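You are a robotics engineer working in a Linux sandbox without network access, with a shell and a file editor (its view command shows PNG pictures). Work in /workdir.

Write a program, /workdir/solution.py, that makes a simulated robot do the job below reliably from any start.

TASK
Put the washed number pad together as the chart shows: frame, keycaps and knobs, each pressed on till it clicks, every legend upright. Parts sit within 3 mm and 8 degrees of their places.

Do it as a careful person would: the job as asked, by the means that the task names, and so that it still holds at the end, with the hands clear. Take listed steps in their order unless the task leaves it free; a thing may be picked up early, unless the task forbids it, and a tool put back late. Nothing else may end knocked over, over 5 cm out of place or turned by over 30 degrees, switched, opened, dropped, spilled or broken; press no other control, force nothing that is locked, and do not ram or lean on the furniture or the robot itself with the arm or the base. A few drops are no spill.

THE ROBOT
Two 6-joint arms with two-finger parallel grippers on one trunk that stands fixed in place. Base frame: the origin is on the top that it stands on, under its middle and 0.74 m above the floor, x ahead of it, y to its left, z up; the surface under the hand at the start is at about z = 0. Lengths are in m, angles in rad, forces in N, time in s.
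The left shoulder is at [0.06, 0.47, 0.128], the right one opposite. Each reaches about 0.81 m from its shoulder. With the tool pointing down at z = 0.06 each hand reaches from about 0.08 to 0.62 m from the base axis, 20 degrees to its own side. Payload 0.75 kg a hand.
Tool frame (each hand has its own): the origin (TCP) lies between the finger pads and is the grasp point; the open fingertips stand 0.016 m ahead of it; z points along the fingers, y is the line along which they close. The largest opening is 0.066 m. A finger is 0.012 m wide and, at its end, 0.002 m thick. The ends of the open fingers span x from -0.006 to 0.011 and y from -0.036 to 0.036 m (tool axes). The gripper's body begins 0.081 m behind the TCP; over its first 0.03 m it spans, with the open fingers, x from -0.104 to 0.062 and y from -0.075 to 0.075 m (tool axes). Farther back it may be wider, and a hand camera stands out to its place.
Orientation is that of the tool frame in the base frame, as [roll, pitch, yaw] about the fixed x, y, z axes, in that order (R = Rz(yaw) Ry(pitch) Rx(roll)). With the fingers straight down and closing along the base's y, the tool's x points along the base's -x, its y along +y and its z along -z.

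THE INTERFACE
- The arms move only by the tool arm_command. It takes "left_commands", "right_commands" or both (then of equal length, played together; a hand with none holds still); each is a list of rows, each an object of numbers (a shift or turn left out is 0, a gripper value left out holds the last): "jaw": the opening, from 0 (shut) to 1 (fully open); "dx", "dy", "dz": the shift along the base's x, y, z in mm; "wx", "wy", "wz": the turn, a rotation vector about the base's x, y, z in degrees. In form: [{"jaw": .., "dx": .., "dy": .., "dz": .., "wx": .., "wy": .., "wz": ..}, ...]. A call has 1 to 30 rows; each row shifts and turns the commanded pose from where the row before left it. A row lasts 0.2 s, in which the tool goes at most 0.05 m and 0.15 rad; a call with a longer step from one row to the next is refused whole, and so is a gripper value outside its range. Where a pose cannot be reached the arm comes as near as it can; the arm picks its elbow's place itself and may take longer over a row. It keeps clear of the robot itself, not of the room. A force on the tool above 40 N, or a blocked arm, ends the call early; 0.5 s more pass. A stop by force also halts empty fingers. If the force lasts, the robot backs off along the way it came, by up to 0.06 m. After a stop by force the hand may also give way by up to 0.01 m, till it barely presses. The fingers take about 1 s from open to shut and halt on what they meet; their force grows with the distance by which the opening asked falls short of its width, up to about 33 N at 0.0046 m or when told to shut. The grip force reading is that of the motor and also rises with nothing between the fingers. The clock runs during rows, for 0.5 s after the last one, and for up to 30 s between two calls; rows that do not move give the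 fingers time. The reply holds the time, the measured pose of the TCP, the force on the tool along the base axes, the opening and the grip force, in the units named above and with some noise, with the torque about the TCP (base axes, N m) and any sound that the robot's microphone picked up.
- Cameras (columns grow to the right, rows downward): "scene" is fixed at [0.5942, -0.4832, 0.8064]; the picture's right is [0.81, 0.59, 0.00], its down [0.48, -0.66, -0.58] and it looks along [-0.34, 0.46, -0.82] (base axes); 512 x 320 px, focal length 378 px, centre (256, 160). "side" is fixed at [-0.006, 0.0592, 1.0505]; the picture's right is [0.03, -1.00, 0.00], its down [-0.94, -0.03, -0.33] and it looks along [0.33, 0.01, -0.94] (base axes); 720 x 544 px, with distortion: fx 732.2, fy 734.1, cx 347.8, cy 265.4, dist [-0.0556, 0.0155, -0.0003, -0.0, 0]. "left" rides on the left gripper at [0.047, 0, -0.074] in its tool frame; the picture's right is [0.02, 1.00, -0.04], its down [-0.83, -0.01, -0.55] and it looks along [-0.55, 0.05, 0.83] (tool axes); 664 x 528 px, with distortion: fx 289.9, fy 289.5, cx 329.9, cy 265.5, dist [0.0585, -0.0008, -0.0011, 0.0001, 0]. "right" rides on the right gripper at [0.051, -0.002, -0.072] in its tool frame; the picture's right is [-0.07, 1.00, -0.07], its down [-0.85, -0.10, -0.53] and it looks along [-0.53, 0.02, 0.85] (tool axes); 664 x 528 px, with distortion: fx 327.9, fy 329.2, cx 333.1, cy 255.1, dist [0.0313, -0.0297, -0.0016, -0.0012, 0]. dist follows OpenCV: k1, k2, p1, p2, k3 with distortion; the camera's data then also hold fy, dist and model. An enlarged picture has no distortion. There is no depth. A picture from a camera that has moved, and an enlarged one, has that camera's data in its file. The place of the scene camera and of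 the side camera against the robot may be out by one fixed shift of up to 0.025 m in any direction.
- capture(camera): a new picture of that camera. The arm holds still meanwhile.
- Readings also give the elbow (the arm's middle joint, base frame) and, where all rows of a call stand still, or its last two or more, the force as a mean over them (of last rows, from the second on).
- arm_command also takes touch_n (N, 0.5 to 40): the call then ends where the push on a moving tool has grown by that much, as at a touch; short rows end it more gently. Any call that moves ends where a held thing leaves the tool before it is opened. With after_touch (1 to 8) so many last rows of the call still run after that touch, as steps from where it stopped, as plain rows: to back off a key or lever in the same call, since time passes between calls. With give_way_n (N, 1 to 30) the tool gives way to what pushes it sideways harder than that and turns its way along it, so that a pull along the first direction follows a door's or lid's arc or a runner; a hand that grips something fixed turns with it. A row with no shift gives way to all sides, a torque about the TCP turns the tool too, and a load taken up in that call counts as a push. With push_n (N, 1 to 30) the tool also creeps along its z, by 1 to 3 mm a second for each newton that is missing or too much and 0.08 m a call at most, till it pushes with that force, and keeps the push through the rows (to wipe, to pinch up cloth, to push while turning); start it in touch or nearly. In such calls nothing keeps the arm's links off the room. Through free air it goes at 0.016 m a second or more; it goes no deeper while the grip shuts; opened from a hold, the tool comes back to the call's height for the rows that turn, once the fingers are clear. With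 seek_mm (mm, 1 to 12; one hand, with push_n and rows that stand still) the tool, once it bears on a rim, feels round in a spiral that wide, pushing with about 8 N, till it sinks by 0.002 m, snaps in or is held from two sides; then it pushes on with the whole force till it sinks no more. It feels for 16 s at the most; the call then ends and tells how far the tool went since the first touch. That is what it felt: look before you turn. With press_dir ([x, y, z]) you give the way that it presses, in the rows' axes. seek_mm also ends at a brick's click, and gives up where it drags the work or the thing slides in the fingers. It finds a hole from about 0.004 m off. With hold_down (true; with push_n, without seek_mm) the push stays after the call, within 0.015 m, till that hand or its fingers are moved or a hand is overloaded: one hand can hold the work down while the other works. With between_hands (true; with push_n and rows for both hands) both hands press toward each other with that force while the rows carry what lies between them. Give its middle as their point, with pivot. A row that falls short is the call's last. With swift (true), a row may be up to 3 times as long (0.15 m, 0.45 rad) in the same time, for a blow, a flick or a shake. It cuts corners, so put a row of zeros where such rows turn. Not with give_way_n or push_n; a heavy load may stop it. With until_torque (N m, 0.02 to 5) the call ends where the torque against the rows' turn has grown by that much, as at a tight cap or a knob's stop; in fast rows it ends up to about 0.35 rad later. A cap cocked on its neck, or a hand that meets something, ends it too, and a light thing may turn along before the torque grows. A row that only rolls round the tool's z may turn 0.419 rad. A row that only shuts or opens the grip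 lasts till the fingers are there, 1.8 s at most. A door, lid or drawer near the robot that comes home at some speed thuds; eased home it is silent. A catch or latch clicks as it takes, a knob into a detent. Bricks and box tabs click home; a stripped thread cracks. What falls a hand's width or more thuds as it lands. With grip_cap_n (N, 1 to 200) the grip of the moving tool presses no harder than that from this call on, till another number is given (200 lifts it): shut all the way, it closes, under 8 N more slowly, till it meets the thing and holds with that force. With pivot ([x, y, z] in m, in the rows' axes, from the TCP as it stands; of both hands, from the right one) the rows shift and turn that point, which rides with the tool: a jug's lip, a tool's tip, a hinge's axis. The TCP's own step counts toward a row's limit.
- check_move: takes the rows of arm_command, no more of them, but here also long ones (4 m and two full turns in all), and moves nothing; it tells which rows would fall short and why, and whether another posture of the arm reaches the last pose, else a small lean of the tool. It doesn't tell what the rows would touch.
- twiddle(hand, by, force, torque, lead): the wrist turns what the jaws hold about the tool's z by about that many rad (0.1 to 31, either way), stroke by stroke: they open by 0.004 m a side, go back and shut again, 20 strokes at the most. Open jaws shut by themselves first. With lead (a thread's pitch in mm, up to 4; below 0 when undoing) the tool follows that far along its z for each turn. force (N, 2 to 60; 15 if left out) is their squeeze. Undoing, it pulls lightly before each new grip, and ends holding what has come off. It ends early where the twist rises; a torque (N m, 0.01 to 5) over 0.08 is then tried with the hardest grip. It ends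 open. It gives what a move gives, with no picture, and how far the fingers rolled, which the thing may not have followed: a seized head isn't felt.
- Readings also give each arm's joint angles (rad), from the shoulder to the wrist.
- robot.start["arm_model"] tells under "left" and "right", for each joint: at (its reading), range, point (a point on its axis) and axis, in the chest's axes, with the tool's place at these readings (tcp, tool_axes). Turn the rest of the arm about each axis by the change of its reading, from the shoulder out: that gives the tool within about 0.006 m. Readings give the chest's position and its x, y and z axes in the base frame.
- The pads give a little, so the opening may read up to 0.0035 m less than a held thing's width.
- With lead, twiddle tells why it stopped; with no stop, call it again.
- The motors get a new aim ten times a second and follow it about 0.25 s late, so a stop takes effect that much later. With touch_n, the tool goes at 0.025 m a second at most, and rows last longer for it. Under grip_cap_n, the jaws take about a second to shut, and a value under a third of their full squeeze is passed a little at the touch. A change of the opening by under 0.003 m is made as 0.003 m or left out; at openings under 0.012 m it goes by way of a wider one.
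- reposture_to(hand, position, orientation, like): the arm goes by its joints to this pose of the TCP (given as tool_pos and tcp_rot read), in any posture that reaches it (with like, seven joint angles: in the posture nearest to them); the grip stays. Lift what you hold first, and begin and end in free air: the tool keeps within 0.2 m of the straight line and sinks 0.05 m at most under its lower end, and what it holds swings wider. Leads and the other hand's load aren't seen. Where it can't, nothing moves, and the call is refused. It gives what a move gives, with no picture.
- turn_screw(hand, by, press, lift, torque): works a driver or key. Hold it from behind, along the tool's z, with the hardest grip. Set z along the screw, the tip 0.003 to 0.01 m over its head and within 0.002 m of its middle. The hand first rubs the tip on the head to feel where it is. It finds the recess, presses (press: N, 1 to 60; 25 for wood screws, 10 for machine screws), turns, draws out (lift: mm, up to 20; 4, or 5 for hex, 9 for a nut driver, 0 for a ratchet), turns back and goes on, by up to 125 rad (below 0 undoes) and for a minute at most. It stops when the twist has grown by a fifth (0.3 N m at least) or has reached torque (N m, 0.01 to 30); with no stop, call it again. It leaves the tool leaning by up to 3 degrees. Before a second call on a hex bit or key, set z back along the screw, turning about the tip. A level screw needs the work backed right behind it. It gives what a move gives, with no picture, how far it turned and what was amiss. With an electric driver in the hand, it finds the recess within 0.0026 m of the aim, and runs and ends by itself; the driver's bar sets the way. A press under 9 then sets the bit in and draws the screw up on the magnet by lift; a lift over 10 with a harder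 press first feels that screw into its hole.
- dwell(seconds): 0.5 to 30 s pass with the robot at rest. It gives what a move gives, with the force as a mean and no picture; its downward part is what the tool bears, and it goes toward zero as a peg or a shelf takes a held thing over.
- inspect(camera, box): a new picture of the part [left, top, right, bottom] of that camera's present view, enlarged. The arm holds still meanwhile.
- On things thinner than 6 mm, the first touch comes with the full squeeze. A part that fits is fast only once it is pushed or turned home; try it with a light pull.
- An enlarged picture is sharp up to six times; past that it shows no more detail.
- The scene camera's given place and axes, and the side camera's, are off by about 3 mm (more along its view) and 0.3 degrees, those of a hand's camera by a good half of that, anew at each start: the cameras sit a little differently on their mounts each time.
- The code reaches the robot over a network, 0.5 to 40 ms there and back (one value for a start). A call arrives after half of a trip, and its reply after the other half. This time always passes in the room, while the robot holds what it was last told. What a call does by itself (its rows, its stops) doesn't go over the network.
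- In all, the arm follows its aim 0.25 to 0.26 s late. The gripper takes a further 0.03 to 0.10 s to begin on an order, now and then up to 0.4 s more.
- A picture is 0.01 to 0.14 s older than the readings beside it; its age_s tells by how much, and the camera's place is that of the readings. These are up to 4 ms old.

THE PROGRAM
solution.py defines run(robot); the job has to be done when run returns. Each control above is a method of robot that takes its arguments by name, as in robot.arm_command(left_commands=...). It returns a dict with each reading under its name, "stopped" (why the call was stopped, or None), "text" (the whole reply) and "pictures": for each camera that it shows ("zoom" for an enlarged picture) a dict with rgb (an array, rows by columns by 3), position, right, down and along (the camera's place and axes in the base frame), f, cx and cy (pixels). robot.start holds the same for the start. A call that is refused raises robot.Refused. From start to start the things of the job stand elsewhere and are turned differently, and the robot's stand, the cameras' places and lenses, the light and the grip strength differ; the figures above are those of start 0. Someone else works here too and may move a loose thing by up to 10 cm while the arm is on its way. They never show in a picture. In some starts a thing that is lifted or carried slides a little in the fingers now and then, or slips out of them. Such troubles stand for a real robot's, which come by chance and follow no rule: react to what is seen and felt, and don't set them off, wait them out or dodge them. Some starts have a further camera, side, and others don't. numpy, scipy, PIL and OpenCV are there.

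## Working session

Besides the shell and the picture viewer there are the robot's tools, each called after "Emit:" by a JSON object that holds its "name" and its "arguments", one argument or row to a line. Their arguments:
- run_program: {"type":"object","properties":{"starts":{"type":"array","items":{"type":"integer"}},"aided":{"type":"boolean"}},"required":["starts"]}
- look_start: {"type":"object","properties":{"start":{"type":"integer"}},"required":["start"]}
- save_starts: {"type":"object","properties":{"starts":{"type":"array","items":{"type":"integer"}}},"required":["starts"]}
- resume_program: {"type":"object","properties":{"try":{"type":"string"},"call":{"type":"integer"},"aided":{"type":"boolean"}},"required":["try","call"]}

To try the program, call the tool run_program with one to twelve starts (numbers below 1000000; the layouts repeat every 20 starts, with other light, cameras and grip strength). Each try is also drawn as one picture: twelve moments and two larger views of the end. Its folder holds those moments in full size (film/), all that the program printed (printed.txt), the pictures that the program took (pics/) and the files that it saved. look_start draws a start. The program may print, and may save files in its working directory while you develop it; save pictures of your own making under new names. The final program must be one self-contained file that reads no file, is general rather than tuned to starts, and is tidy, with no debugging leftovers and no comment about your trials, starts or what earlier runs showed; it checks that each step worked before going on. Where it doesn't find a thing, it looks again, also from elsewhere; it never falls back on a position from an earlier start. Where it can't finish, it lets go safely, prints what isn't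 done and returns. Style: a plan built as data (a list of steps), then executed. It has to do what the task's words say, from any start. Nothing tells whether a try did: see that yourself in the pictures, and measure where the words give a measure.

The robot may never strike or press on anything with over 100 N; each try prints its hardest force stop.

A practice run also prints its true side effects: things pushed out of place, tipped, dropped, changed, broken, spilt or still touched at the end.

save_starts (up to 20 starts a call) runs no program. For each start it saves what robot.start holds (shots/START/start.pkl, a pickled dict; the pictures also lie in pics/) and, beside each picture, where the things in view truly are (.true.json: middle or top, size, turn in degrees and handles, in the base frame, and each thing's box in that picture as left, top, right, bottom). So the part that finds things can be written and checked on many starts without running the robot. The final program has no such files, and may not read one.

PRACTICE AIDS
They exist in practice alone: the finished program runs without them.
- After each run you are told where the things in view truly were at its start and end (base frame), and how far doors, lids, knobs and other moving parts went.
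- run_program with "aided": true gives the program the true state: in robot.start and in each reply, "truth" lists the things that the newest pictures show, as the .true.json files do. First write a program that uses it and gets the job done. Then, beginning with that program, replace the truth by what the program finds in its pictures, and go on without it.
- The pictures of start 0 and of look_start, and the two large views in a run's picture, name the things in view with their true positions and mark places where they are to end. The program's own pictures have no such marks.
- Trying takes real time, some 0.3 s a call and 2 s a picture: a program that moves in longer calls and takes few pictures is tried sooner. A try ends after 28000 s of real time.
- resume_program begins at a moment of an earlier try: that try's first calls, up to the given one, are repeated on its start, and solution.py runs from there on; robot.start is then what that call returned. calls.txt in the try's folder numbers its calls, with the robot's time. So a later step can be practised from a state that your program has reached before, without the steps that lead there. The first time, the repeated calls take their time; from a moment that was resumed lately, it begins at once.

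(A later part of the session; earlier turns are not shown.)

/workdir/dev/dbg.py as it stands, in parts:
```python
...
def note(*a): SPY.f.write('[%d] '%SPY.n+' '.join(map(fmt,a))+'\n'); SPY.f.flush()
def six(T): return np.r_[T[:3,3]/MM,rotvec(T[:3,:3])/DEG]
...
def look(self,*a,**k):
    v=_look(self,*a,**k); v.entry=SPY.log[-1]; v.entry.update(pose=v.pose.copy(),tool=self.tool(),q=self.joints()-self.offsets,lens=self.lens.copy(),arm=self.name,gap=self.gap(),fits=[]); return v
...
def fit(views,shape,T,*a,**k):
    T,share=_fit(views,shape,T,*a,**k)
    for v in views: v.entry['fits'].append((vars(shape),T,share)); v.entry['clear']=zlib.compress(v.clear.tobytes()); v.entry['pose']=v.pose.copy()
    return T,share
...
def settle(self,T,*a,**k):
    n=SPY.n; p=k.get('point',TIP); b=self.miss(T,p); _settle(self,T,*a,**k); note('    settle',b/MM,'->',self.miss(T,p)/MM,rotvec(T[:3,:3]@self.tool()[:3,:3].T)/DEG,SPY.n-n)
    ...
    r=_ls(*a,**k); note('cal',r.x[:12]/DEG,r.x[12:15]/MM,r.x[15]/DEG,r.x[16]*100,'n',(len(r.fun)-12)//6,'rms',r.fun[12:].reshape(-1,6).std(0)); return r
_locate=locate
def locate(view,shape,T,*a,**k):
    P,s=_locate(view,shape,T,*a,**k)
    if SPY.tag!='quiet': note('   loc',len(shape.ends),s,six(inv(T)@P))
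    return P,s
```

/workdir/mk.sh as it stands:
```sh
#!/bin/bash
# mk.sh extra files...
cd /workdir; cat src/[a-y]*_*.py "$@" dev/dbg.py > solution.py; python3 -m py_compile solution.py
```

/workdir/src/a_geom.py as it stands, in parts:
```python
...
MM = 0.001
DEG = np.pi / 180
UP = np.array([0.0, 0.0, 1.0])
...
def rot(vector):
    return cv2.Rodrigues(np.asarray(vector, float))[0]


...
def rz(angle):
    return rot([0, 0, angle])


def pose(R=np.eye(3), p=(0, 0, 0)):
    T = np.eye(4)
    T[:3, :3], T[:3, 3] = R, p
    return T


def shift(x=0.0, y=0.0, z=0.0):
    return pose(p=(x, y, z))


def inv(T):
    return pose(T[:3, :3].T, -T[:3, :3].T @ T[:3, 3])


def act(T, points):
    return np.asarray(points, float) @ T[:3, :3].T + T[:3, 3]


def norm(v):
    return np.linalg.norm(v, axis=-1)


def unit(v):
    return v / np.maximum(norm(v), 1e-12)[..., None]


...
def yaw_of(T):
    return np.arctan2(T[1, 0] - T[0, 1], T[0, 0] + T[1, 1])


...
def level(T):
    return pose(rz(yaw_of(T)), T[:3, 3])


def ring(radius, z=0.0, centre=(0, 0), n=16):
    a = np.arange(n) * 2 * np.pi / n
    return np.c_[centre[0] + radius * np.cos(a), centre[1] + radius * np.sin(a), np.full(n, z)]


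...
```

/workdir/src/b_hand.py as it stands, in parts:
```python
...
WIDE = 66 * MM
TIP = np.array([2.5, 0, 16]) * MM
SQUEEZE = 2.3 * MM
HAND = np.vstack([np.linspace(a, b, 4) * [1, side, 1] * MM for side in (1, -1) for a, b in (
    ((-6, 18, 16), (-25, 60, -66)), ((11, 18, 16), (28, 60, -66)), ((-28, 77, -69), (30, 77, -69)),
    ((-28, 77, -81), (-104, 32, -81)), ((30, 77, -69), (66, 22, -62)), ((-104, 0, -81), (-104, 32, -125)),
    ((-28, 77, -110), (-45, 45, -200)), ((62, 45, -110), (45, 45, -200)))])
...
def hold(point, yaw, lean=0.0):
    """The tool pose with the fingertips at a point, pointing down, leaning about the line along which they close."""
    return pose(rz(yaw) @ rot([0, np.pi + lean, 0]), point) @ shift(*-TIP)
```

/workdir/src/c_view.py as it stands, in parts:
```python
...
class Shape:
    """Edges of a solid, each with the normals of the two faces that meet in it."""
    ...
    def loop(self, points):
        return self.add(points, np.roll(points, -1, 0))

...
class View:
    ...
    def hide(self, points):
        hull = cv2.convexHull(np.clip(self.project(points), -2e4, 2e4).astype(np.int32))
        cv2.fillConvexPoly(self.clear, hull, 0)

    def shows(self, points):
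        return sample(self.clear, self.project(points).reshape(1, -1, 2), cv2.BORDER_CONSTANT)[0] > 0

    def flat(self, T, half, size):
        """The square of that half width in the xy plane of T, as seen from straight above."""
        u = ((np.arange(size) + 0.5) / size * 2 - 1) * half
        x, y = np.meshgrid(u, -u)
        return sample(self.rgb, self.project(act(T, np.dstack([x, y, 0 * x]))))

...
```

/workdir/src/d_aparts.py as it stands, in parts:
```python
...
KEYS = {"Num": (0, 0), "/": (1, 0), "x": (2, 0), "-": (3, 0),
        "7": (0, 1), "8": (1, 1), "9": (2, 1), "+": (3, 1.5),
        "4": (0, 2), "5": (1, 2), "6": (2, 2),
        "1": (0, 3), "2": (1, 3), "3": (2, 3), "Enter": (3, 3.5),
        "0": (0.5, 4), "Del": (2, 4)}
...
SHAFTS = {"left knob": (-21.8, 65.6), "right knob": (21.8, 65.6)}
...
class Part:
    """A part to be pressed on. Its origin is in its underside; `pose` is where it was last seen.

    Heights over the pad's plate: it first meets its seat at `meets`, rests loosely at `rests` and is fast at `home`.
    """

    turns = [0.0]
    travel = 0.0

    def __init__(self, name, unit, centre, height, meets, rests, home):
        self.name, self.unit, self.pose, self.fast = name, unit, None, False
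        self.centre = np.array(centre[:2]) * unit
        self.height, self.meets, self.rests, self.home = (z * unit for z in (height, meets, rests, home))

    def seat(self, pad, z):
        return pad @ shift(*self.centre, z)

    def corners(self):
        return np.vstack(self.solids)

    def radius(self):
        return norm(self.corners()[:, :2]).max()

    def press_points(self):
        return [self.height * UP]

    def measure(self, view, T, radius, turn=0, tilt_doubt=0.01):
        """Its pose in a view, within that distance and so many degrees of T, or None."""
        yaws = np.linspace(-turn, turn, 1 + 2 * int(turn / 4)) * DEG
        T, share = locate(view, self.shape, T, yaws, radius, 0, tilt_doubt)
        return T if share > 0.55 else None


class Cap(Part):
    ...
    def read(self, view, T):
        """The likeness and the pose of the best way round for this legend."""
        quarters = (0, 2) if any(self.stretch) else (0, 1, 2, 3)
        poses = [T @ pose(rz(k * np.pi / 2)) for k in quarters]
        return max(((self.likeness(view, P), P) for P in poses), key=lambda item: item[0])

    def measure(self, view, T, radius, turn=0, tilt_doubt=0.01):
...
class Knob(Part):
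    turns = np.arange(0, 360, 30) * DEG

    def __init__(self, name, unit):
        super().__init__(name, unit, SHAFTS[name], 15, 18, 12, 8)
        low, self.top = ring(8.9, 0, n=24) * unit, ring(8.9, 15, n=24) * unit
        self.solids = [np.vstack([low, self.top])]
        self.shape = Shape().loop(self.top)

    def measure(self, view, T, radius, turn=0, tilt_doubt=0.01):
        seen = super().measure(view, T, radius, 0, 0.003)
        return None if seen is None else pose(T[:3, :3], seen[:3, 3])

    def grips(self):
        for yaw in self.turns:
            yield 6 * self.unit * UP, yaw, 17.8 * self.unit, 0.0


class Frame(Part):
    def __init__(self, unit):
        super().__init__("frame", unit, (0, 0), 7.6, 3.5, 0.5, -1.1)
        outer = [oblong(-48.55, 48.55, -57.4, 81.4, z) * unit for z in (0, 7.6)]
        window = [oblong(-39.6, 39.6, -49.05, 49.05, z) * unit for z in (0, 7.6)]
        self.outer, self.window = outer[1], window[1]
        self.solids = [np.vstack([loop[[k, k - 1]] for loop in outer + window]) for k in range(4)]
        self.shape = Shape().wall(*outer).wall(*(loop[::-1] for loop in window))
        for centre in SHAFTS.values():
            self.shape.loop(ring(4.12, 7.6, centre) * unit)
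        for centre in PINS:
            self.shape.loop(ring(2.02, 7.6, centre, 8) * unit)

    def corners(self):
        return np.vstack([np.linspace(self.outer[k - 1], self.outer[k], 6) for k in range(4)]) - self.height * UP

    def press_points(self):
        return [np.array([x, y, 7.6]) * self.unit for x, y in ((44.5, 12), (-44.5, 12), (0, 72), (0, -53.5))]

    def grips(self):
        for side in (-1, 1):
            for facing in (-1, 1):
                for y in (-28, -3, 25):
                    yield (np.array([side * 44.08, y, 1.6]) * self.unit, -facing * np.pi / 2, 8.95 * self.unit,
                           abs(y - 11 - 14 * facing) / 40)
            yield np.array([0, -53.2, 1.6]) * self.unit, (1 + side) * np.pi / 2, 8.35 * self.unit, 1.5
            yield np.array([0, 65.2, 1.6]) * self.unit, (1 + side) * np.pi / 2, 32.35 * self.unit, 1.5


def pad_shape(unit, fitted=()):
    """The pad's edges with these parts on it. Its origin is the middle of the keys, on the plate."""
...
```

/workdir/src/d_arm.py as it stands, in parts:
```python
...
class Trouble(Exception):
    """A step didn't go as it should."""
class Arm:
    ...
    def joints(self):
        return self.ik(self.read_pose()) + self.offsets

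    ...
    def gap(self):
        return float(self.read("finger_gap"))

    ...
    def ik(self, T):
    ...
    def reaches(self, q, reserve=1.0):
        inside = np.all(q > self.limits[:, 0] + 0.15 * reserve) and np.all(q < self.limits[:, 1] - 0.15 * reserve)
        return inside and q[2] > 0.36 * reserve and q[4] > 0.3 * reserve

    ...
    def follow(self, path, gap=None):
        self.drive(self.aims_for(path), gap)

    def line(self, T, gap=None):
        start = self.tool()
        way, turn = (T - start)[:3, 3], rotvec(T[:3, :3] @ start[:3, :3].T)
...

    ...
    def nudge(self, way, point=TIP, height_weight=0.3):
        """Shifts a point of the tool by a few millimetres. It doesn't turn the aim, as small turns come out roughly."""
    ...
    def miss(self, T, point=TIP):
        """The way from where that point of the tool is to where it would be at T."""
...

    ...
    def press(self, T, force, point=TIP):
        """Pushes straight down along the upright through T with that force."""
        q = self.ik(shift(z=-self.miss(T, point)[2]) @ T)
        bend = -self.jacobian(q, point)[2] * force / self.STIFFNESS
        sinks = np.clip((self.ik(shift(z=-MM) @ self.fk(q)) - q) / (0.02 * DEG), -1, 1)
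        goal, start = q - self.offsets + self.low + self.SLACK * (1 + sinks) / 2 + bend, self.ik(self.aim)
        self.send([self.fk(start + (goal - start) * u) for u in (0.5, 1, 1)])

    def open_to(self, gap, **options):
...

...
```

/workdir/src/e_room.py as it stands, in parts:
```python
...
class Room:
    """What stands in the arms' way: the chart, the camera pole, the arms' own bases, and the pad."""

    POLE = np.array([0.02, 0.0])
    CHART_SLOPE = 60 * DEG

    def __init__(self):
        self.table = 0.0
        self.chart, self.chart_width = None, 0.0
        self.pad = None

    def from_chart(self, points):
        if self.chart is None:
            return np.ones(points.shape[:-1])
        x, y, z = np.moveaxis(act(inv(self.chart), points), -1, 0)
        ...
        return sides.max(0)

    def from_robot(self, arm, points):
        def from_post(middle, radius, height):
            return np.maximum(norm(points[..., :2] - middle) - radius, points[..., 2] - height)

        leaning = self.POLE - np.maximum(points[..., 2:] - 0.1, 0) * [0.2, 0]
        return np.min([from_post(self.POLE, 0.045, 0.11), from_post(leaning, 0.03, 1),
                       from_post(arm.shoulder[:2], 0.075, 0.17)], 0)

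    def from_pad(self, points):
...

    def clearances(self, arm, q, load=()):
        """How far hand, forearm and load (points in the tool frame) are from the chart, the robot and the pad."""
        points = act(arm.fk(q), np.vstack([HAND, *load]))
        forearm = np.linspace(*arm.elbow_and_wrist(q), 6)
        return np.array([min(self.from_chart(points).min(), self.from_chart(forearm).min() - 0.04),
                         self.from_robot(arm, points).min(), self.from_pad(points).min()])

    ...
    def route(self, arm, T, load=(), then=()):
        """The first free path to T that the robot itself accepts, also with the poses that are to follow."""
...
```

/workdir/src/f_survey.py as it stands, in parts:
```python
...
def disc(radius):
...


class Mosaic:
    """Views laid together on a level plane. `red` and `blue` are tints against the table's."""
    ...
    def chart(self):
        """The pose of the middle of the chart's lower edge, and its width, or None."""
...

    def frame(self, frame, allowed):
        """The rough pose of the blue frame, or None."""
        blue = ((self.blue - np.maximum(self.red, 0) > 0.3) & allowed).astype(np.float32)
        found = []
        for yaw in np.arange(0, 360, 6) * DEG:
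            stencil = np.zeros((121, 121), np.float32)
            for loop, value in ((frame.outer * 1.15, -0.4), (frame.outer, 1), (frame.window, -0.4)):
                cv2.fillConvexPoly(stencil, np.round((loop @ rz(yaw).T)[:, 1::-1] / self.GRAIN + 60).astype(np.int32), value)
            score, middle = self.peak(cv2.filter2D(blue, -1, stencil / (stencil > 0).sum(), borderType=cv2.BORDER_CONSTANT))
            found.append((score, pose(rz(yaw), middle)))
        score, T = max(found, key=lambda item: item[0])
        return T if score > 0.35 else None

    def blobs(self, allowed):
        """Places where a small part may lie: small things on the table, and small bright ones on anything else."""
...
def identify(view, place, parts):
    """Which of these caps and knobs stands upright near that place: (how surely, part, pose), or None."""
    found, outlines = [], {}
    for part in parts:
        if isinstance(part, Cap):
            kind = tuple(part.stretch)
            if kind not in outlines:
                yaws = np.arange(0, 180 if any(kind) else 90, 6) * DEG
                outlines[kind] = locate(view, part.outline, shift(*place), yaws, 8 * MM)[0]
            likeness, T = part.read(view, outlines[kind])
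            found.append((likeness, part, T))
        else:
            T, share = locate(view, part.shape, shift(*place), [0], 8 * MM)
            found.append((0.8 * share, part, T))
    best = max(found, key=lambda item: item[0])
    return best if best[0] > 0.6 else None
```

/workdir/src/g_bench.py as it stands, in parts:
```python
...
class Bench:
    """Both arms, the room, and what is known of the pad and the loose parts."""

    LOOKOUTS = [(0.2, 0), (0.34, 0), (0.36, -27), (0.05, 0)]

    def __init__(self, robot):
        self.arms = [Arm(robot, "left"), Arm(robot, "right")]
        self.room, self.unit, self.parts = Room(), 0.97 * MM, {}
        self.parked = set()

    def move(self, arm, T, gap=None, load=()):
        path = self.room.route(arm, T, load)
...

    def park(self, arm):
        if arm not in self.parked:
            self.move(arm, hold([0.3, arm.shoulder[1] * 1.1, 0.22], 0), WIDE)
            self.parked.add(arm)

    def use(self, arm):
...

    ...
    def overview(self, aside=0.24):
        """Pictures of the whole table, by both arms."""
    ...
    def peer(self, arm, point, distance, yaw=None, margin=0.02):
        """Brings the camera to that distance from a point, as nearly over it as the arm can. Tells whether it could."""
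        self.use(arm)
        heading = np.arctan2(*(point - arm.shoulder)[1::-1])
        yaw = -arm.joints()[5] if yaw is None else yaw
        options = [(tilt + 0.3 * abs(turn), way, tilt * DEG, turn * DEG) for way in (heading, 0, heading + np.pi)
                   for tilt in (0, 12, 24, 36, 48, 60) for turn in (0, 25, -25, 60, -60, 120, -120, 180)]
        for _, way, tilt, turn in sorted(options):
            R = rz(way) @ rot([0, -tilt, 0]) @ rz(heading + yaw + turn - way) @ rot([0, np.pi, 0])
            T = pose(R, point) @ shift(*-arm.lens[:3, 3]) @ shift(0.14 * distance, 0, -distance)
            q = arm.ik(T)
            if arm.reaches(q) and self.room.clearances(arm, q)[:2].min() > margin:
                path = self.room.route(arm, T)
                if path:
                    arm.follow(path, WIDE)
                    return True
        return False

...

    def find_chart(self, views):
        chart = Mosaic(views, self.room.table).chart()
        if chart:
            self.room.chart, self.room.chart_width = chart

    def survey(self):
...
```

```bash
cd /workdir; python3 - <<'E'
s=open('src/d_aparts.py').read()
s=s.replace('''    def press_points(self):
        return [self.height * UP]
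''','''    def distance(self, T, points):
        """How far these points are from its footprint at T."""
        return from_box(act(inv(T), points), self.corners())

    def press_points(self):
        return [self.height * UP]
''')
s=s.replace('''    def press_points(self):
        return [np.array([x''','''    def distance(self, T, points):
        return np.maximum(super().distance(T, points), -from_box(act(inv(T), points), self.window))

    def press_points(self):
        return [np.array([x''')
s=s.replace('''        self.shape = Shape().loop(self.top)
''','''        self.shape = Shape().loop(self.top)

    def likeness(self, view, T):
        """How well a plain light disc shows at T, from -1 to 1."""
        face = np.log(view.flat(T @ shift(z=self.height), 12 * self.unit, 48)[..., 0] + 6)
        inside = norm(np.dstack(np.indices(face.shape)) - 23.5) < 17.8
        return np.corrcoef(face.ravel(), inside.ravel())[0, 1]
''')
open('src/d_aparts.py','w').write(s)
s=open('src/a_geom.py').read()
s=s.rstrip('\n')+'''


def from_box(points, corners):
    """How far points lie outside the box round these corners, seen from above; below zero inside it."""
    return np.maximum(corners.min(0) - points, points - corners.max(0))[..., :2].max(-1)


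'''
open('src/a_geom.py','w').write(s)
s=open('src/f_survey.py').read()
s=s.replace("found.append((0.8 * share, part, T))","found.append((min(share, part.likeness(view, T)) - 0.15, part, T))")
s=s.replace('''    def frame(self''','''    def table_bounds(self):
        """How far the bare table is seen to reach along each of Room.WAYS."""
        bare = cv2.morphologyEx(self.bare.astype(np.uint8), cv2.MORPH_OPEN, disc(6))[::3, ::3] > 0
        return (self.points[::3, ::3][bare] @ Room.WAYS.T).max(0)

    def frame(self''')
open('src/f_survey.py','w').write(s)
s=open('src/e_room.py').read()
s=s.replace("the chart, the camera pole","the chart, the walls, the camera pole")
s=s.replace("    CHART_SLOPE = 60 * DEG\n","    CHART_SLOPE = 60 * DEG\n    WAYS = ring(1, n=72)[np.r_[0:4, 50:72]]\n")
s=s.replace("        self.pad = None\n","        self.bounds = np.ones(len(self.WAYS))\n        self.pad = None\n",1)
s=s.replace('''    def from_robot''','''    def from_walls(self, points):
        """Walls may stand beyond the table, ahead and to the right; a sill may jut out over its far edge."""
        return (self.bounds - 0.05 * self.WAYS[:, 0] - points @ self.WAYS.T).min(-1)

    def from_robot''')
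s=s.replace('''        return np.array([min(self.from_chart(points).min(), self.from_chart(forearm).min() - 0.04),
                         self.from_robot''','''        furniture = min(self.from_chart(points).min(), self.from_chart(forearm).min() - 0.04, self.from_walls(points).min())
        return np.array([furniture, self.from_robot''').replace("are from the chart, the robot","are from furniture, the robot")
open('src/e_room.py','w').write(s)
s=open('src/d_arm.py').read()
s=s.replace('''        """Pushes straight down along the upright through T with that force."""
        q = self.ik(shift(z=-self.miss(T, point)[2]) @ T)''','''        """Goes down to T, or stays lower, and pushes straight down with that force. Tells whether something snapped."""
        q = self.ik(shift(z=min(0, -self.miss(T, point)[2])) @ T)''')
s=s.replace("for u in (0.5, 1, 1)])\n","for u in (0.35, 0.7, 1, 1)])\n        return any(sound in self.reading[\"text\"] for sound in (\"snap\", \"click\"))\n")
open('src/d_arm.py','w').write(s)
s=open('src/g_bench.py').read()
s=s.replace("LOOKOUTS = [(0.2, 0), (0.34, 0), (0.36, -27), (0.05, 0)]","LOOKOUTS = [(0.25, 0), (0.36, 0), (0.36, -17), (0.36, -32), (0.14, 0), (0.03, 0)]")
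s=s.replace("hold([0.3, arm.shoulder[1] * 1.1, 0.22], 0)","hold([0.28, arm.shoulder[1] * 0.92, 0.22], 0)")
s=s.replace("for way in (heading, 0, heading + np.pi)\n                   for tilt in (0, 12, 24, 36, 48, 60)","for tilt in (0, 12, 24, 36, 48, 60)\n                   for way in heading + np.arange(8 if tilt else 1) * np.pi / 4")
s=s.replace("arm.follow(path, WIDE)","arm.follow(path)")
s=s.replace('''        chart = Mosaic(views, self.room.table).chart()
''','''        mosaic = Mosaic(views, self.room.table)
        self.room.bounds, chart = mosaic.table_bounds(), mosaic.chart()
''').replace("find_chart","map_room")
s=s.replace('''        self.map_room(views)
        return views
''','''        self.map_room(views)
        parts = [Frame(self.unit), *(Cap(key, self.unit) for key in KEYS), *(Knob(name, self.unit) for name in SHAFTS)]
        self.parts = {part.name: part for part in parts}
        self.take_stock(views)

    def fitted(self):
        return [part for part in self.parts.values() if part.fast]

    def loose(self):
        return [part for part in self.parts.values() if not part.fast]

    def take_stock(self, views):
        """Notes where the loose parts stand, from pictures of the whole table."""
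        room, frame = self.room, self.parts["frame"]
        mosaic = Mosaic(views, room.table + 8 * MM)
        allowed = (room.from_chart(mosaic.points) > 0) & (room.from_pad(mosaic.points) > 0)
        for part in self.loose():
            part.pose = None
        T = None if frame.fast else mosaic.frame(frame, allowed)
        if T is not None:
            frame.pose = shift(z=-8 * MM) @ T
            allowed &= frame.distance(T, mosaic.points) > 2 * MM
        allowed &= (room.from_walls(mosaic.points) > -0.02) & (mosaic.points[..., 0] > -0.04)
        for arm in self.arms:
            allowed &= room.from_robot(arm, mosaic.points) > 0
        sorts, sightings = list(self.parts.values())[1:-1], []
        for place in mosaic.blobs(allowed):
            showing = [view for view in views if view.shows(place + ring(15 * MM)).all()]
            for view in sorted(showing, key=lambda view: norm(view.pose[:3, 3] - place))[:2]:
                sighting = identify(view, place - 8 * MM * UP, sorts)
                sightings += [sighting] if sighting else []
                if sighting and sighting[0] > 0.9:
                    break
        for _, part, T in sorted(sightings, key=lambda item: -item[0]):
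            alike = [self.parts[name] for name in SHAFTS] if part.name in SHAFTS else [part]
            missing = [part for part in alike if not part.fast and part.pose is None]
            if missing and self.room_round(T[None, :3, 3], None) > 0:
                missing[0].pose = pose(rz(yaw_of(T)), T[:3, 3])

    def room_round(self, points, but):
        """How far these points are from all parts but one, seen from above."""
        return min([part.distance(part.pose, points).min() for part in self.parts.values()
                    if part is not but and part.pose is not None], default=1.0)

    def search(self, part):
        for aside in (0.24, 0.15, 0.3):
            self.take_stock(self.overview(aside))
            if part.pose is not None:
                return
        raise Trouble(f"{part.name} isn't to be seen")

    def note_pad(self, pad):
        self.room.pad = pad
        for part in self.fitted():
            part.pose = part.seat(pad, part.home)

    def see_pad(self, arm, part=None, radius=8 * MM, turn=4):
        """Measures the pad from where the arm is; `part` may hide some of it. Tells whether it was there."""
        view = arm.look(act(self.room.pad, ring(0.085 + radius, 0.01, (0, 0.012))))
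        for solid in part.solids if part else ():
            view.hide(act(part.pose, solid + unit(solid - solid.mean(0)) * 1.5 * MM))
        pad, share = locate(view, pad_shape(self.unit, self.fitted()), level(self.room.pad),
                            np.arange(-turn, turn + 1, 4) * DEG, radius)
        if share > 0.5:
            self.note_pad(pad)
        return share > 0.5

    def search_pad(self, arm):
        for yaw in (0, 90, -60):
            if self.peer(arm, self.room.pad[:3, 3], 0.34, yaw * DEG) and self.see_pad(arm, None, 0.12, 180):
                return
        raise Trouble("the pad isn't to be seen")
''')
open('src/g_bench.py','w').write(s)
E
cat > src/h_job.py <<'E'
# ---------------------------------------------------------------- the job

class Grip:
    """A way to hold a part: `tool` is the tool's pose in the part's frame."""

    def __init__(self, arm, point, yaw, lean, width):
        self.arm, self.lean, self.width, self.tool = arm, lean, width, hold(point, yaw, lean)
        self.take_cost = self.seat_cost = np.inf
        self.seat_turn = 0.0

    def fingers(self, T, spare):
        return act(T @ self.tool, [TIP + [x, side * (self.width / 2 + spare), 0] for side in (-1, 1) for x in (-0.006, 0.006)])


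def above(T):
    return shift(z=14 * MM) @ T


def hover(T):
    return shift(z=18 * MM) @ T @ shift(z=-12 * MM)


class Job(Bench):
    LEANS = np.array([0, 10, -10, 18, -18, 26, -26, 35, -35, 45, -45]) * DEG
    PRESS_FORCES = (8, 17, 24, 30)
    TRIES = 8

    # -------- choosing how to hold a part

    def strain(self, arm, T):
        """How awkward it is to work at T; infinite where it can't be done."""
        q = arm.ik(T)
        if not (arm.reaches(q) and arm.reaches(arm.ik(hover(T)), 0.8)):
            return np.inf
        furniture, body, _ = self.room.clearances(arm, q)
        if furniture < 6 * MM or body < -15 * MM:
            return np.inf
        return max(0, 0.03 - furniture) / 0.008 + max(0, 0.03 - body) / 0.012 + max(0, 0.6 - q[2]) * 4

    def can_reach(self, arm, T):
        """Near its own body, the robot has the last word."""
        if self.room.clearances(arm, arm.ik(T))[1] > 0.04:
            return True
        self.use(arm)
        return self.room.route(arm, hover(T), then=[T, shift(z=-4 * MM) @ T]) is not None

    def grips(self, part, skews=(0,)):
        pad, grips = self.room.pad, []
        for arm in self.arms:
            for point, yaw, width, cost in part.grips():
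                for lean in self.LEANS:
                    for skew in skews:
                        grip = Grip(arm, point + abs(np.sin(lean)) * part.lean_rise * UP, yaw + skew * DEG, lean, width)
                        T = part.pose @ grip.tool
                        grip.take_cost = self.strain(arm, T) + abs(lean) / (25 * DEG) + abs(skew) / 15
                        grip.take_cost += 2 * (self.room_round(grip.fingers(part.pose, 7 * MM), part) < 2 * MM)
                        grip.take_cost += 2 * (self.room.from_pad(act(T, HAND)).min() < 0)
                        for turn in () if skew else part.turns:
                            seat = part.seat(pad, part.meets) @ pose(rz(turn))
                            in_view = act(inv(pad) @ seat @ grip.tool, [0.035, 0, 0.016]) - [0, 0.012, 0]
                            total = self.strain(arm, seat @ grip.tool) + cost + abs(lean) / (10 * DEG) + norm(in_view[:2]) / 0.06
                            if total < grip.seat_cost:
                                crowded = self.room_round(grip.fingers(seat, 4 * MM), part) < 0
                                grip.seat_cost, grip.seat_turn = total + 0.3 * crowded, turn
                        grips.append(grip)
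        return grips

    def seat_tool(self, part, grip, z):
        return part.seat(self.room.pad, z) @ pose(rz(grip.seat_turn)) @ grip.tool

    def choose(self, part):
        """The grip to take a part with, and the pose to lay it down at first, if it can't go straight to its seat."""
        def first(grips, cost, *checks):
            ranked = sorted((grip for grip in grips if cost(grip) < np.inf), key=lambda g: cost(g) + self.doubt(part))
            return next((grip for grip in ranked[:40] if all(check(grip) for check in checks)), None)

        def takes(grip):
            return self.can_reach(grip.arm, part.pose @ grip.tool)

        def seats(grip):
            return self.can_reach(grip.arm, self.seat_tool(part, grip, part.home))

        grips = self.grips(part)
        direct = first(grips, lambda grip: grip.take_cost + grip.seat_cost, takes, seats)
        best = min(grip.take_cost for grip in grips) + min(grip.seat_cost for grip in grips)
        if direct and direct.take_cost + direct.seat_cost < best + 3:
            return direct, None
        taking = (first(grips, lambda grip: grip.take_cost, takes)
                  or first(self.grips(part, (15, -15, 30, -30, 45)), lambda grip: grip.take_cost, takes))
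        spot = self.free_spot(part, taking, sorted(grips, key=lambda grip: grip.seat_cost)[:4]) if taking else None
        if spot is not None:
            return taking, spot
        if direct:
            return direct, None
        raise Trouble(f"no arm can bring {part.name} to its place")

    def doubt(self, part):
        """A random cost that grows with each failure, so that a retry goes about it differently."""
        return self.random.uniform(0, 0.7 * part.failures)

    def free_spot(self, part, grip, next_grips=()):
        """A clear pose on the table where this grip can leave the part and one of the next grips can take it."""
        room, found = self.room, []
        others = np.vstack([act(other.pose, other.corners()) for other in self.loose()
                            if other is not part and other.pose is not None] + [self.unknown])
        for x, y, yaw in np.ndindex(17, 29, 12):
            T = pose(rz(yaw * 30 * DEG), [0.1 + 0.02 * x, 0.02 * y - 0.28, room.table])
            outline = np.vstack([act(T, part.corners()), grip.fingers(T, 0.01)])
            free = min(part.distance(T, others).min(initial=1), room.from_pad(outline).min() - 0.005,
                       room.from_chart(outline).min() - 0.02, room.from_robot(grip.arm, outline).min() - 0.02)
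            if free > 6 * MM:
                stretch = max(norm((act(T @ g.tool, TIP) - g.arm.shoulder)[:2]) for g in (grip, *next_grips[:1]))
                found.append((max(0, 0.03 - free) / 0.008 + max(0, stretch - 0.5) / 0.03
                              + norm(T[:3, 3] - part.pose[:3, 3]) / 0.3, T))
        best = (np.inf, None)
        for cost, T in sorted(found, key=lambda item: item[0])[:1200]:
            def effort(g):
                return self.strain(g.arm, T @ g.tool) + 4 * (self.room_round(g.fingers(T, 8 * MM), part) < 3 * MM)

            if cost < best[0]:
                cost += effort(grip) + min([effort(g) + g.seat_cost - next_grips[0].seat_cost for g in next_grips], default=0)
                best = min(best, (cost, T), key=lambda item: item[0])
        return best[1]

    # -------- handling a part

    def see(self, arm, part, radius, turn, squeeze=0.0, tilt_doubt=0.01):
        """Measures a part near where it should be. Tells whether it was there."""
        view = arm.look(act(part.pose, ring(part.radius() + radius, part.height / 2)), squeeze)
        T = part.measure(view, part.pose, radius, turn, tilt_doubt)
        if T is not None:
            part.pose = T
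        return T is not None

    def see_in_hand(self, part, grip):
        arm = grip.arm
        part.pose = arm.tool() @ inv(grip.tool)
        if arm.gap() < grip.width / 3 or not self.see(arm, part, 6 * MM, 8, SQUEEZE, 0.02):
            raise Trouble(f"{part.name} isn't in the hand as it should be")
        grip.tool = inv(part.pose) @ arm.tool()

    def take(self, part, grip):
        arm, expected = grip.arm, part.pose
        opening = grip.width + 14 * MM
        self.use(arm)
        self.move(arm, hover(expected @ grip.tool), opening)
        if not self.see(arm, part, 12 * MM, 10):
            part.pose = None
            raise Trouble(f"{part.name} isn't where it was")
        if abs(yaw_of(inv(expected) @ part.pose)) > 15 * DEG:
            raise Trouble(f"{part.name} is turned otherwise than it seemed")
        T = level(part.pose) @ grip.tool
        arm.line(above(T))
        arm.line(shift(z=MM) @ T)
        if arm.miss(T)[2] < -5 * MM:
            raise Trouble(f"the fingers don't get down beside {part.name}")
        arm.settle(T, 0.9 * MM, 0.7 * MM, tries=5)
        arm.open_to(0)
        if arm.gap() < grip.width / 3:
            raise Trouble(f"the fingers missed {part.name}")
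        self.held = grip
        arm.line(above(T))
        arm.line(hover(T))

    def carry(self, part, grip, T):
        self.move(grip.arm, hover(T), load=[act(inv(grip.tool), part.corners())])

    def let_go(self, part, grip):
        arm = grip.arm
        T = arm.tool()
        arm.open_to(max(arm.gap() + SQUEEZE + 1.2 * MM, 12.2 * MM))
        self.held = None
        arm.line(above(T))
        arm.line(hover(T), grip.width + 18 * MM)

    def lay_down(self, part, grip, spot):
        T = spot @ grip.tool
        self.carry(part, grip, T)
        grip.arm.line(shift(z=4 * MM) @ T)
        grip.arm.press(T, 1)
        self.let_go(part, grip)
        part.pose = spot
        if not self.see(grip.arm, part, 12 * MM, 45):
            part.pose = None

    def set_on_seat(self, part, grip):
        arm = grip.arm
        self.carry(part, grip, self.seat_tool(part, grip, part.hovers))
        self.see_in_hand(part, grip)
        if not self.see_pad(arm, part):
            self.search_pad(arm)
            raise Trouble("the pad has been moved")
        for z in part.stages:
            arm.line(self.seat_tool(part, grip, z))
            self.see_in_hand(part, grip)
            self.see_pad(arm, part)
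            arm.settle(self.seat_tool(part, grip, z - MM), 0.4 * MM, MM, point=inv(grip.tool)[:3, 3])
        for z in (part.meets - 1.5 * MM, part.rests - part.travel * 0.6, part.rests - part.travel * 0.7, part.rests):
            point = inv(grip.tool)[:3, 3]
            arm.nudge(arm.miss(self.seat_tool(part, grip, z), point), point, 0.5)
        self.let_go(part, grip)
        part.pose = part.seat(self.room.pad, part.rests)
        self.look_over(arm, part)

    def look_over(self, arm, part):
        if not self.see(arm, part, 8 * MM, 10, tilt_doubt=0.03):
            part.pose = None
            raise Trouble(f"{part.name} isn't on its seat")
        self.see_pad(arm, part)

    def on_seat(self, part):
        off = inv(part.seat(self.room.pad, part.rests)) @ part.pose
        upright = len(part.turns) > 1 or abs(yaw_of(off)) < 6 * DEG
        return upright and norm(off[:2, 3]) < 1.3 * MM and off[2, 3] < part.leeway

    def press_on(self, part, point):
        """Presses on a point of the part with shut fingers, harder and harder. Tells whether it snapped."""
        def tool(yaw, lean, z):
            corner = rz(yaw) @ rot([0, lean, 0]) @ [np.sign(lean) * 6 * MM, 0, 0]
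            return part.seat(self.room.pad, z) @ hold(point - corner, yaw, lean)

        options = []
        for arm in self.arms:
            for yaw in np.arange(0, 360, 45) * DEG:
                for lean in self.LEANS:
                    T = tool(yaw, lean, part.home)
                    cost = self.strain(arm, T) + abs(lean) / (10 * DEG) + norm(arm.ik(T) - arm.joints()) / 2
                    options += [(cost + self.doubt(part), arm, yaw, lean)] if cost < np.inf else []
        for _, arm, yaw, lean in sorted(options, key=lambda option: option[0]):
            if self.can_reach(arm, tool(yaw, lean, part.home - part.travel)):
                break
        else:
            raise Trouble(f"no arm can press on {part.name}")
        far = norm(arm.ik(tool(yaw, lean, part.rests)) - arm.joints()) > 0.3
        self.use(arm)
        self.move(arm, above(tool(yaw, lean, part.rests)), 0)
        if far and not self.see_pad(arm):
            raise Trouble("the pad isn't where it was")
        arm.line(tool(yaw, lean, part.rests + 4 * MM))
        arm.settle(tool(yaw, lean, part.rests + 3 * MM), 1.2 * MM, 2 * MM, tries=4)
        T = tool(yaw, lean, part.rests - part.travel)
        snapped = any(arm.press(T, force) for force in self.PRESS_FORCES)
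        arm.line(above(T))
        arm.line(hover(T), 40 * MM)
        return arm, snapped

    def press_home(self, part):
        for point in part.press_points():
            arm, snapped = self.press_on(part, point)
            if snapped:
                break
        self.look_over(arm, part)
        if not (snapped and self.on_seat(part)):
            raise Trouble(f"{part.name} didn't click")
        part.fast = True

    def recover(self, part):
        """Lays down what is still held, and gets the hands into free air."""
        grip, self.held = self.held, None
        for arm in self.arms:
            if act(arm.tool(), TIP)[2] < self.room.table + 0.06:
                arm.line(hover(arm.tool()))
        if grip and grip.arm.gap() < grip.width / 3:
            part.pose = None
        elif grip:
            self.held = grip
            self.lay_down(part, grip, self.free_spot(part, grip))

    # -------- the steps

    def mount(self, name):
        """Brings a part onto its seat and presses it till it clicks, going on from whatever state it is seen in."""
        part = self.parts[name]
        for _ in range(self.TRIES):
            try:
                if part.pose is None:
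                    self.search(part)
                if not self.on_seat(part):
                    grip, spot = self.choose(part)
                    self.take(part, grip)
                    if spot is not None:
                        self.lay_down(part, grip, spot)
                        continue
                    self.set_on_seat(part, grip)
                    if not self.on_seat(part):
                        raise Trouble(f"{name} sits askew")
                self.press_home(part)
                return
            except Trouble as trouble:
                print(trouble)
                part.failures += 1
                self.recover(part)

    def __init__(self, robot):
        super().__init__(robot)
        self.random, self.held, self.unknown = np.random.default_rng(0), None, np.zeros((0, 3))


E
python3 - <<'E'
s=open('/workdir/src/d_aparts.py').read()
s=s.replace("    travel = 0.0\n","    travel = 0.0\n    leeway = 1.3 * MM\n    lean_rise = 4 * MM\n")
s=s.replace("self.pose, self.fast = name, unit, None, False","self.pose, self.fast, self.failures = name, unit, None, False, 0")
s=s.replace("(height, meets, rests, home))\n","(height, meets, rests, home))\n        self.hovers, self.stages = 2 * MM, [self.meets + 3 * MM]\n")
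s=s.replace("    turns = np.arange(0, 360, 30) * DEG\n","    turns = np.arange(0, 360, 30) * DEG\n    leeway = 5 * MM\n")
s=s.replace("class Frame(Part):\n","class Frame(Part):\n    leeway = 4 * MM\n    lean_rise = 7 * MM\n\n")
s=s.replace("        self.outer, self.window = outer[1], window[1]\n","        self.outer, self.window = outer[1], window[1]\n        self.stages = [22 * unit, self.meets + 3 * MM]\n")
open('/workdir/src/d_aparts.py','w').write(s)
E
cat >> dev/dbg.py <<'E'
_print=print
def print(*a): note('!!',*a)
def wrapm(cls,name,pre=None,post=None):
    f=getattr(cls,name)
    def g(self,*a,**k):
        if pre: pre(self,*a)
        r=f(self,*a,**k)
        if post: post(self,r,*a)
        return r
    setattr(cls,name,g)
def _job(s,*a):
    global JOB; JOB=s; s.cur=None
wrapm(Job,'survey',_job)
def _mount(s,n): SPY.tag=n; s.cur=s.parts[n]; note('=====',n,'t',time.process_time())
wrapm(Job,'mount',_mount)
def _stock0(s,V):
    s._tag=SPY.tag; SPY.tag='quiet'
    for v in V: v.entry.update(pose=v.pose.copy(),tag='tile' if s._tag is None else 'tile%d'%SPY.n,tint=v.arm.table_tint,unit=s.unit,table=s.room.table,room=dict(vars(s.room)))
def _stock1(s,r,V):
    SPY.tag=s._tag; note('stock missing',[p.name for p in s.loose() if p.pose is None],'s',s.unit/MM)
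    for v in V: v.entry['fits']=[]
wrapm(Job,'take_stock',_stock0,_stock1)
wrapm(Job,'choose',None,lambda s,r,p:note('choose',r[0].arm.name,'at',p.pose[:3,3]/MM,'pt',act(r[0].tool,TIP)/MM,'lean %d'%(r[0].lean/DEG),'cost',r[0].take_cost,r[0].seat_cost,None if r[1] is None else r[1][:2,3]/MM))
def rel(arm): return six(inv(JOB.cur.seat(JOB.room.pad,0)@pose(rz(JOB.held.seat_turn)))@arm.tool()@inv(JOB.held.tool))
def force(arm): return rz(-arm.joints()[0])@arm.read('wrist_force')
INS=[0]
wrapm(Arm,'settle',lambda s,*a:INS.__setitem__(0,1),lambda s,*a:INS.__setitem__(0,0))
wrapm(Arm,'nudge',None,lambda s,r,*a:note('    down',rel(s),'F',force(s)) if not INS[0] and JOB.held else None)
wrapm(Arm,'press',None,lambda s,r,T,f,*a:note('    press',f,rz(-s.joints()[0])@-s.miss(T)/MM,'F',force(s),r))
wrapm(Arm,'open_to',None,lambda s,r,g:note('    gap',g/MM,s.gap()/MM))
wrapm(Job,'on_seat',None,lambda s,r,p:note('  on_seat',r,six(inv(p.seat(s.room.pad,0))@p.pose)) if norm((p.pose-s.room.pad)[:3,3])<.09 else None)
def _see0(s,arm,p,*a): s._was=p.pose
wrapm(Job,'see',_see0,lambda s,r,arm,p,*a:note('   see',r,six(inv(s._was)@p.pose),'share',LAST[0]))
def _pad0(s,*a): s._was=s.room.pad
wrapm(Job,'see_pad',_pad0,lambda s,r,*a:note('   pad',r,six(inv(s._was)@s.room.pad),'share',LAST[0]))
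E
python3 - <<'E'
s=open('/workdir/dev/dbg.py').read()
s=s.replace("    if SPY.tag!='quiet': note(","    LAST[0]=s\n    if SPY.tag is None and s<.8: note(").replace("_locate=locate","LAST=[0]\n_locate=locate")
s=s.replace("v.entry['fits'].append((vars(shape),T,share))","v.entry['fits'].append((dict(vars(shape)),T,share))")
open('/workdir/dev/dbg.py','w').write(s)
E
cat > dev/x6.py <<'E'
def run(robot):
    J=Job(robot); J.survey()
    J.TRIES=3
    for n in ('frame','5','4','Enter','left knob'): J.mount(n)
    _print([p.name for p in J.fitted()])
    for a in J.arms: J.park(a)
E
bash mk.sh dev/x6.py
```

```text
(no output)
```

Emit:
{"name": "run_program", "arguments": {
  "starts": [2,4]
}}

```text
start 2: the program ran to its end; ended at 740 s after 711 calls; force stops 2, the hardest at 40 N; side effects: none; picture: runs/012_start2/film.png
truly, at the start (base frame, m): number pad middle [0.286, 0.012, 0.014], turned -98.0 degrees; top frame middle [0.316, 0.204, -0.001], turned -90.0 degrees; num lock keycap middle [0.203, -0.305, 0.001], turned 77.0 degrees; divide keycap middle [0.268, 0.091, 0.001], turned -104.0 degrees; times keycap middle [0.377, -0.023, 0.001], turned 168.0 degrees; minus keycap middle [0.254, -0.211, 0.001], turned -48.0 degrees; seven keycap middle [0.128, 0.08, 0.001], turned 42.0 degrees; eight keycap middle [0.183, -0.069, 0.001], turned 166.0 degrees; nine keycap middle [0.223, 0.099, 0.001], turned -131.0 degrees; plus keycap middle [0.152, -0.339, 0.001], turned -137.0 degrees; four keycap middle [0.108, -0.196, 0.001], turned 61.0 degrees; five keycap middle [0.249, -0.16, 0.001], turned 61.0 degrees; six keycap middle [0.047, 0.321, 0.001], turned -150.0 degrees; one keycap middle [0.075, -0.036, 0.001], turned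 -141.0 degrees; two keycap middle [0.312, -0.124, 0.001], turned 20.0 degrees; three keycap middle [0.235, 0.377, 0.001], turned 15.0 degrees
truly, at the end (base frame, m): number pad middle [0.276, 0.01, 0.014], turned -102.0 degrees; top frame middle [0.276, 0.01, 0.021], turned -102.0 degrees; num lock keycap middle [0.203, -0.305, 0.001], turned 77.0 degrees; divide keycap middle [0.268, 0.091, 0.001], turned -104.0 degrees; times keycap middle [0.377, -0.023, 0.001], turned 168.0 degrees; minus keycap middle [0.254, -0.211, 0.001], turned -48.0 degrees; seven keycap middle [0.128, 0.08, 0.001], turned 42.0 degrees; eight keycap middle [0.183, -0.069, 0.001], turned 166.0 degrees; nine keycap middle [0.223, 0.099, 0.001], turned -131.0 degrees; plus keycap middle [0.152, -0.339, 0.001], turned -137.0 degrees; four keycap middle [0.27, 0.038, 0.028], turned 77.0 degrees; five keycap middle [0.266, 0.021, 0.028], turned 78.0 degrees; six keycap middle [0.047, 0.321, 0.001], turned -150.0 degrees; one keycap middle [0.075, -0.036, 0.001], turned -141.0 degrees; two keycap middle [0.312, -0.124, 0.001], turned 20.0 degrees; three keycap middle [0.235, 0.377, 0.001], turned 15.0 degrees
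['4', '5']

start 4: the program ran to its end; ended at 1155 s after 1289 calls; force stops 7, the hardest at 48 N; side effects: none; picture: runs/012_start4/film.png
truly, at the start (base frame, m): number pad middle [0.198, -0.027, 0.014], turned 105.0 degrees; top frame middle [0.289, 0.126, 0.0], turned -79.0 degrees; num lock keycap middle [0.152, -0.139, 0.002], turned -42.0 degrees; divide keycap middle [0.369, 0.022, 0.002], turned -162.0 degrees; times keycap middle [0.213, 0.346, 0.002], turned 71.0 degrees; minus keycap middle [0.239, 0.295, 0.002], turned -11.0 degrees; seven keycap middle [0.204, -0.318, 0.002], turned -177.0 degrees; eight keycap middle [0.223, -0.263, 0.002], turned -175.0 degrees; nine keycap middle [0.367, -0.111, 0.002], turned -131.0 degrees; plus keycap middle [0.206, -0.405, 0.002], turned 90.0 degrees; four keycap middle [0.303, -0.109, 0.002], turned 173.0 degrees; five keycap middle [0.386, -0.311, 0.002], turned -9.0 degrees; six keycap middle [0.334, -0.129, 0.002], turned 85.0 degrees; one keycap middle [0.094, -0.248, 0.002], turned -166.0 degrees; two keycap middle [0.178, 0.23, 0.002], turned 43.0 degrees; three keycap middle [0.319, 0.038, 0.002], turned 89.0 degrees
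truly, at the end (base frame, m): number pad middle [0.197, -0.023, 0.014], turned 104.0 degrees; top frame middle [0.197, -0.023, 0.021], turned 103.0 degrees; num lock keycap middle [0.152, -0.139, 0.002], turned -42.0 degrees; divide keycap middle [0.369, 0.022, 0.002], turned -162.0 degrees; times keycap middle [0.213, 0.346, 0.002], turned 71.0 degrees; minus keycap middle [0.239, 0.295, 0.002], turned -11.0 degrees; seven keycap middle [0.204, -0.318, 0.002], turned -177.0 degrees; eight keycap middle [0.223, -0.263, 0.002], turned -175.0 degrees; nine keycap middle [0.367, -0.111, 0.002], turned -131.0 degrees; plus keycap middle [0.206, -0.405, 0.002], turned 90.0 degrees; four keycap middle [0.222, -0.122, 0.002], turned -90.0 degrees; five keycap middle [0.208, -0.037, 0.028], turned -75.0 degrees; six keycap middle [0.334, -0.129, 0.002], turned 85.0 degrees; one keycap middle [0.094, -0.248, 0.002], turned -166.0 degrees; two keycap middle [0.178, 0.23, 0.002], turned 43.0 degrees; three keycap middle [0.319, 0.038, 0.002], turned 89.0 degrees
[]
```

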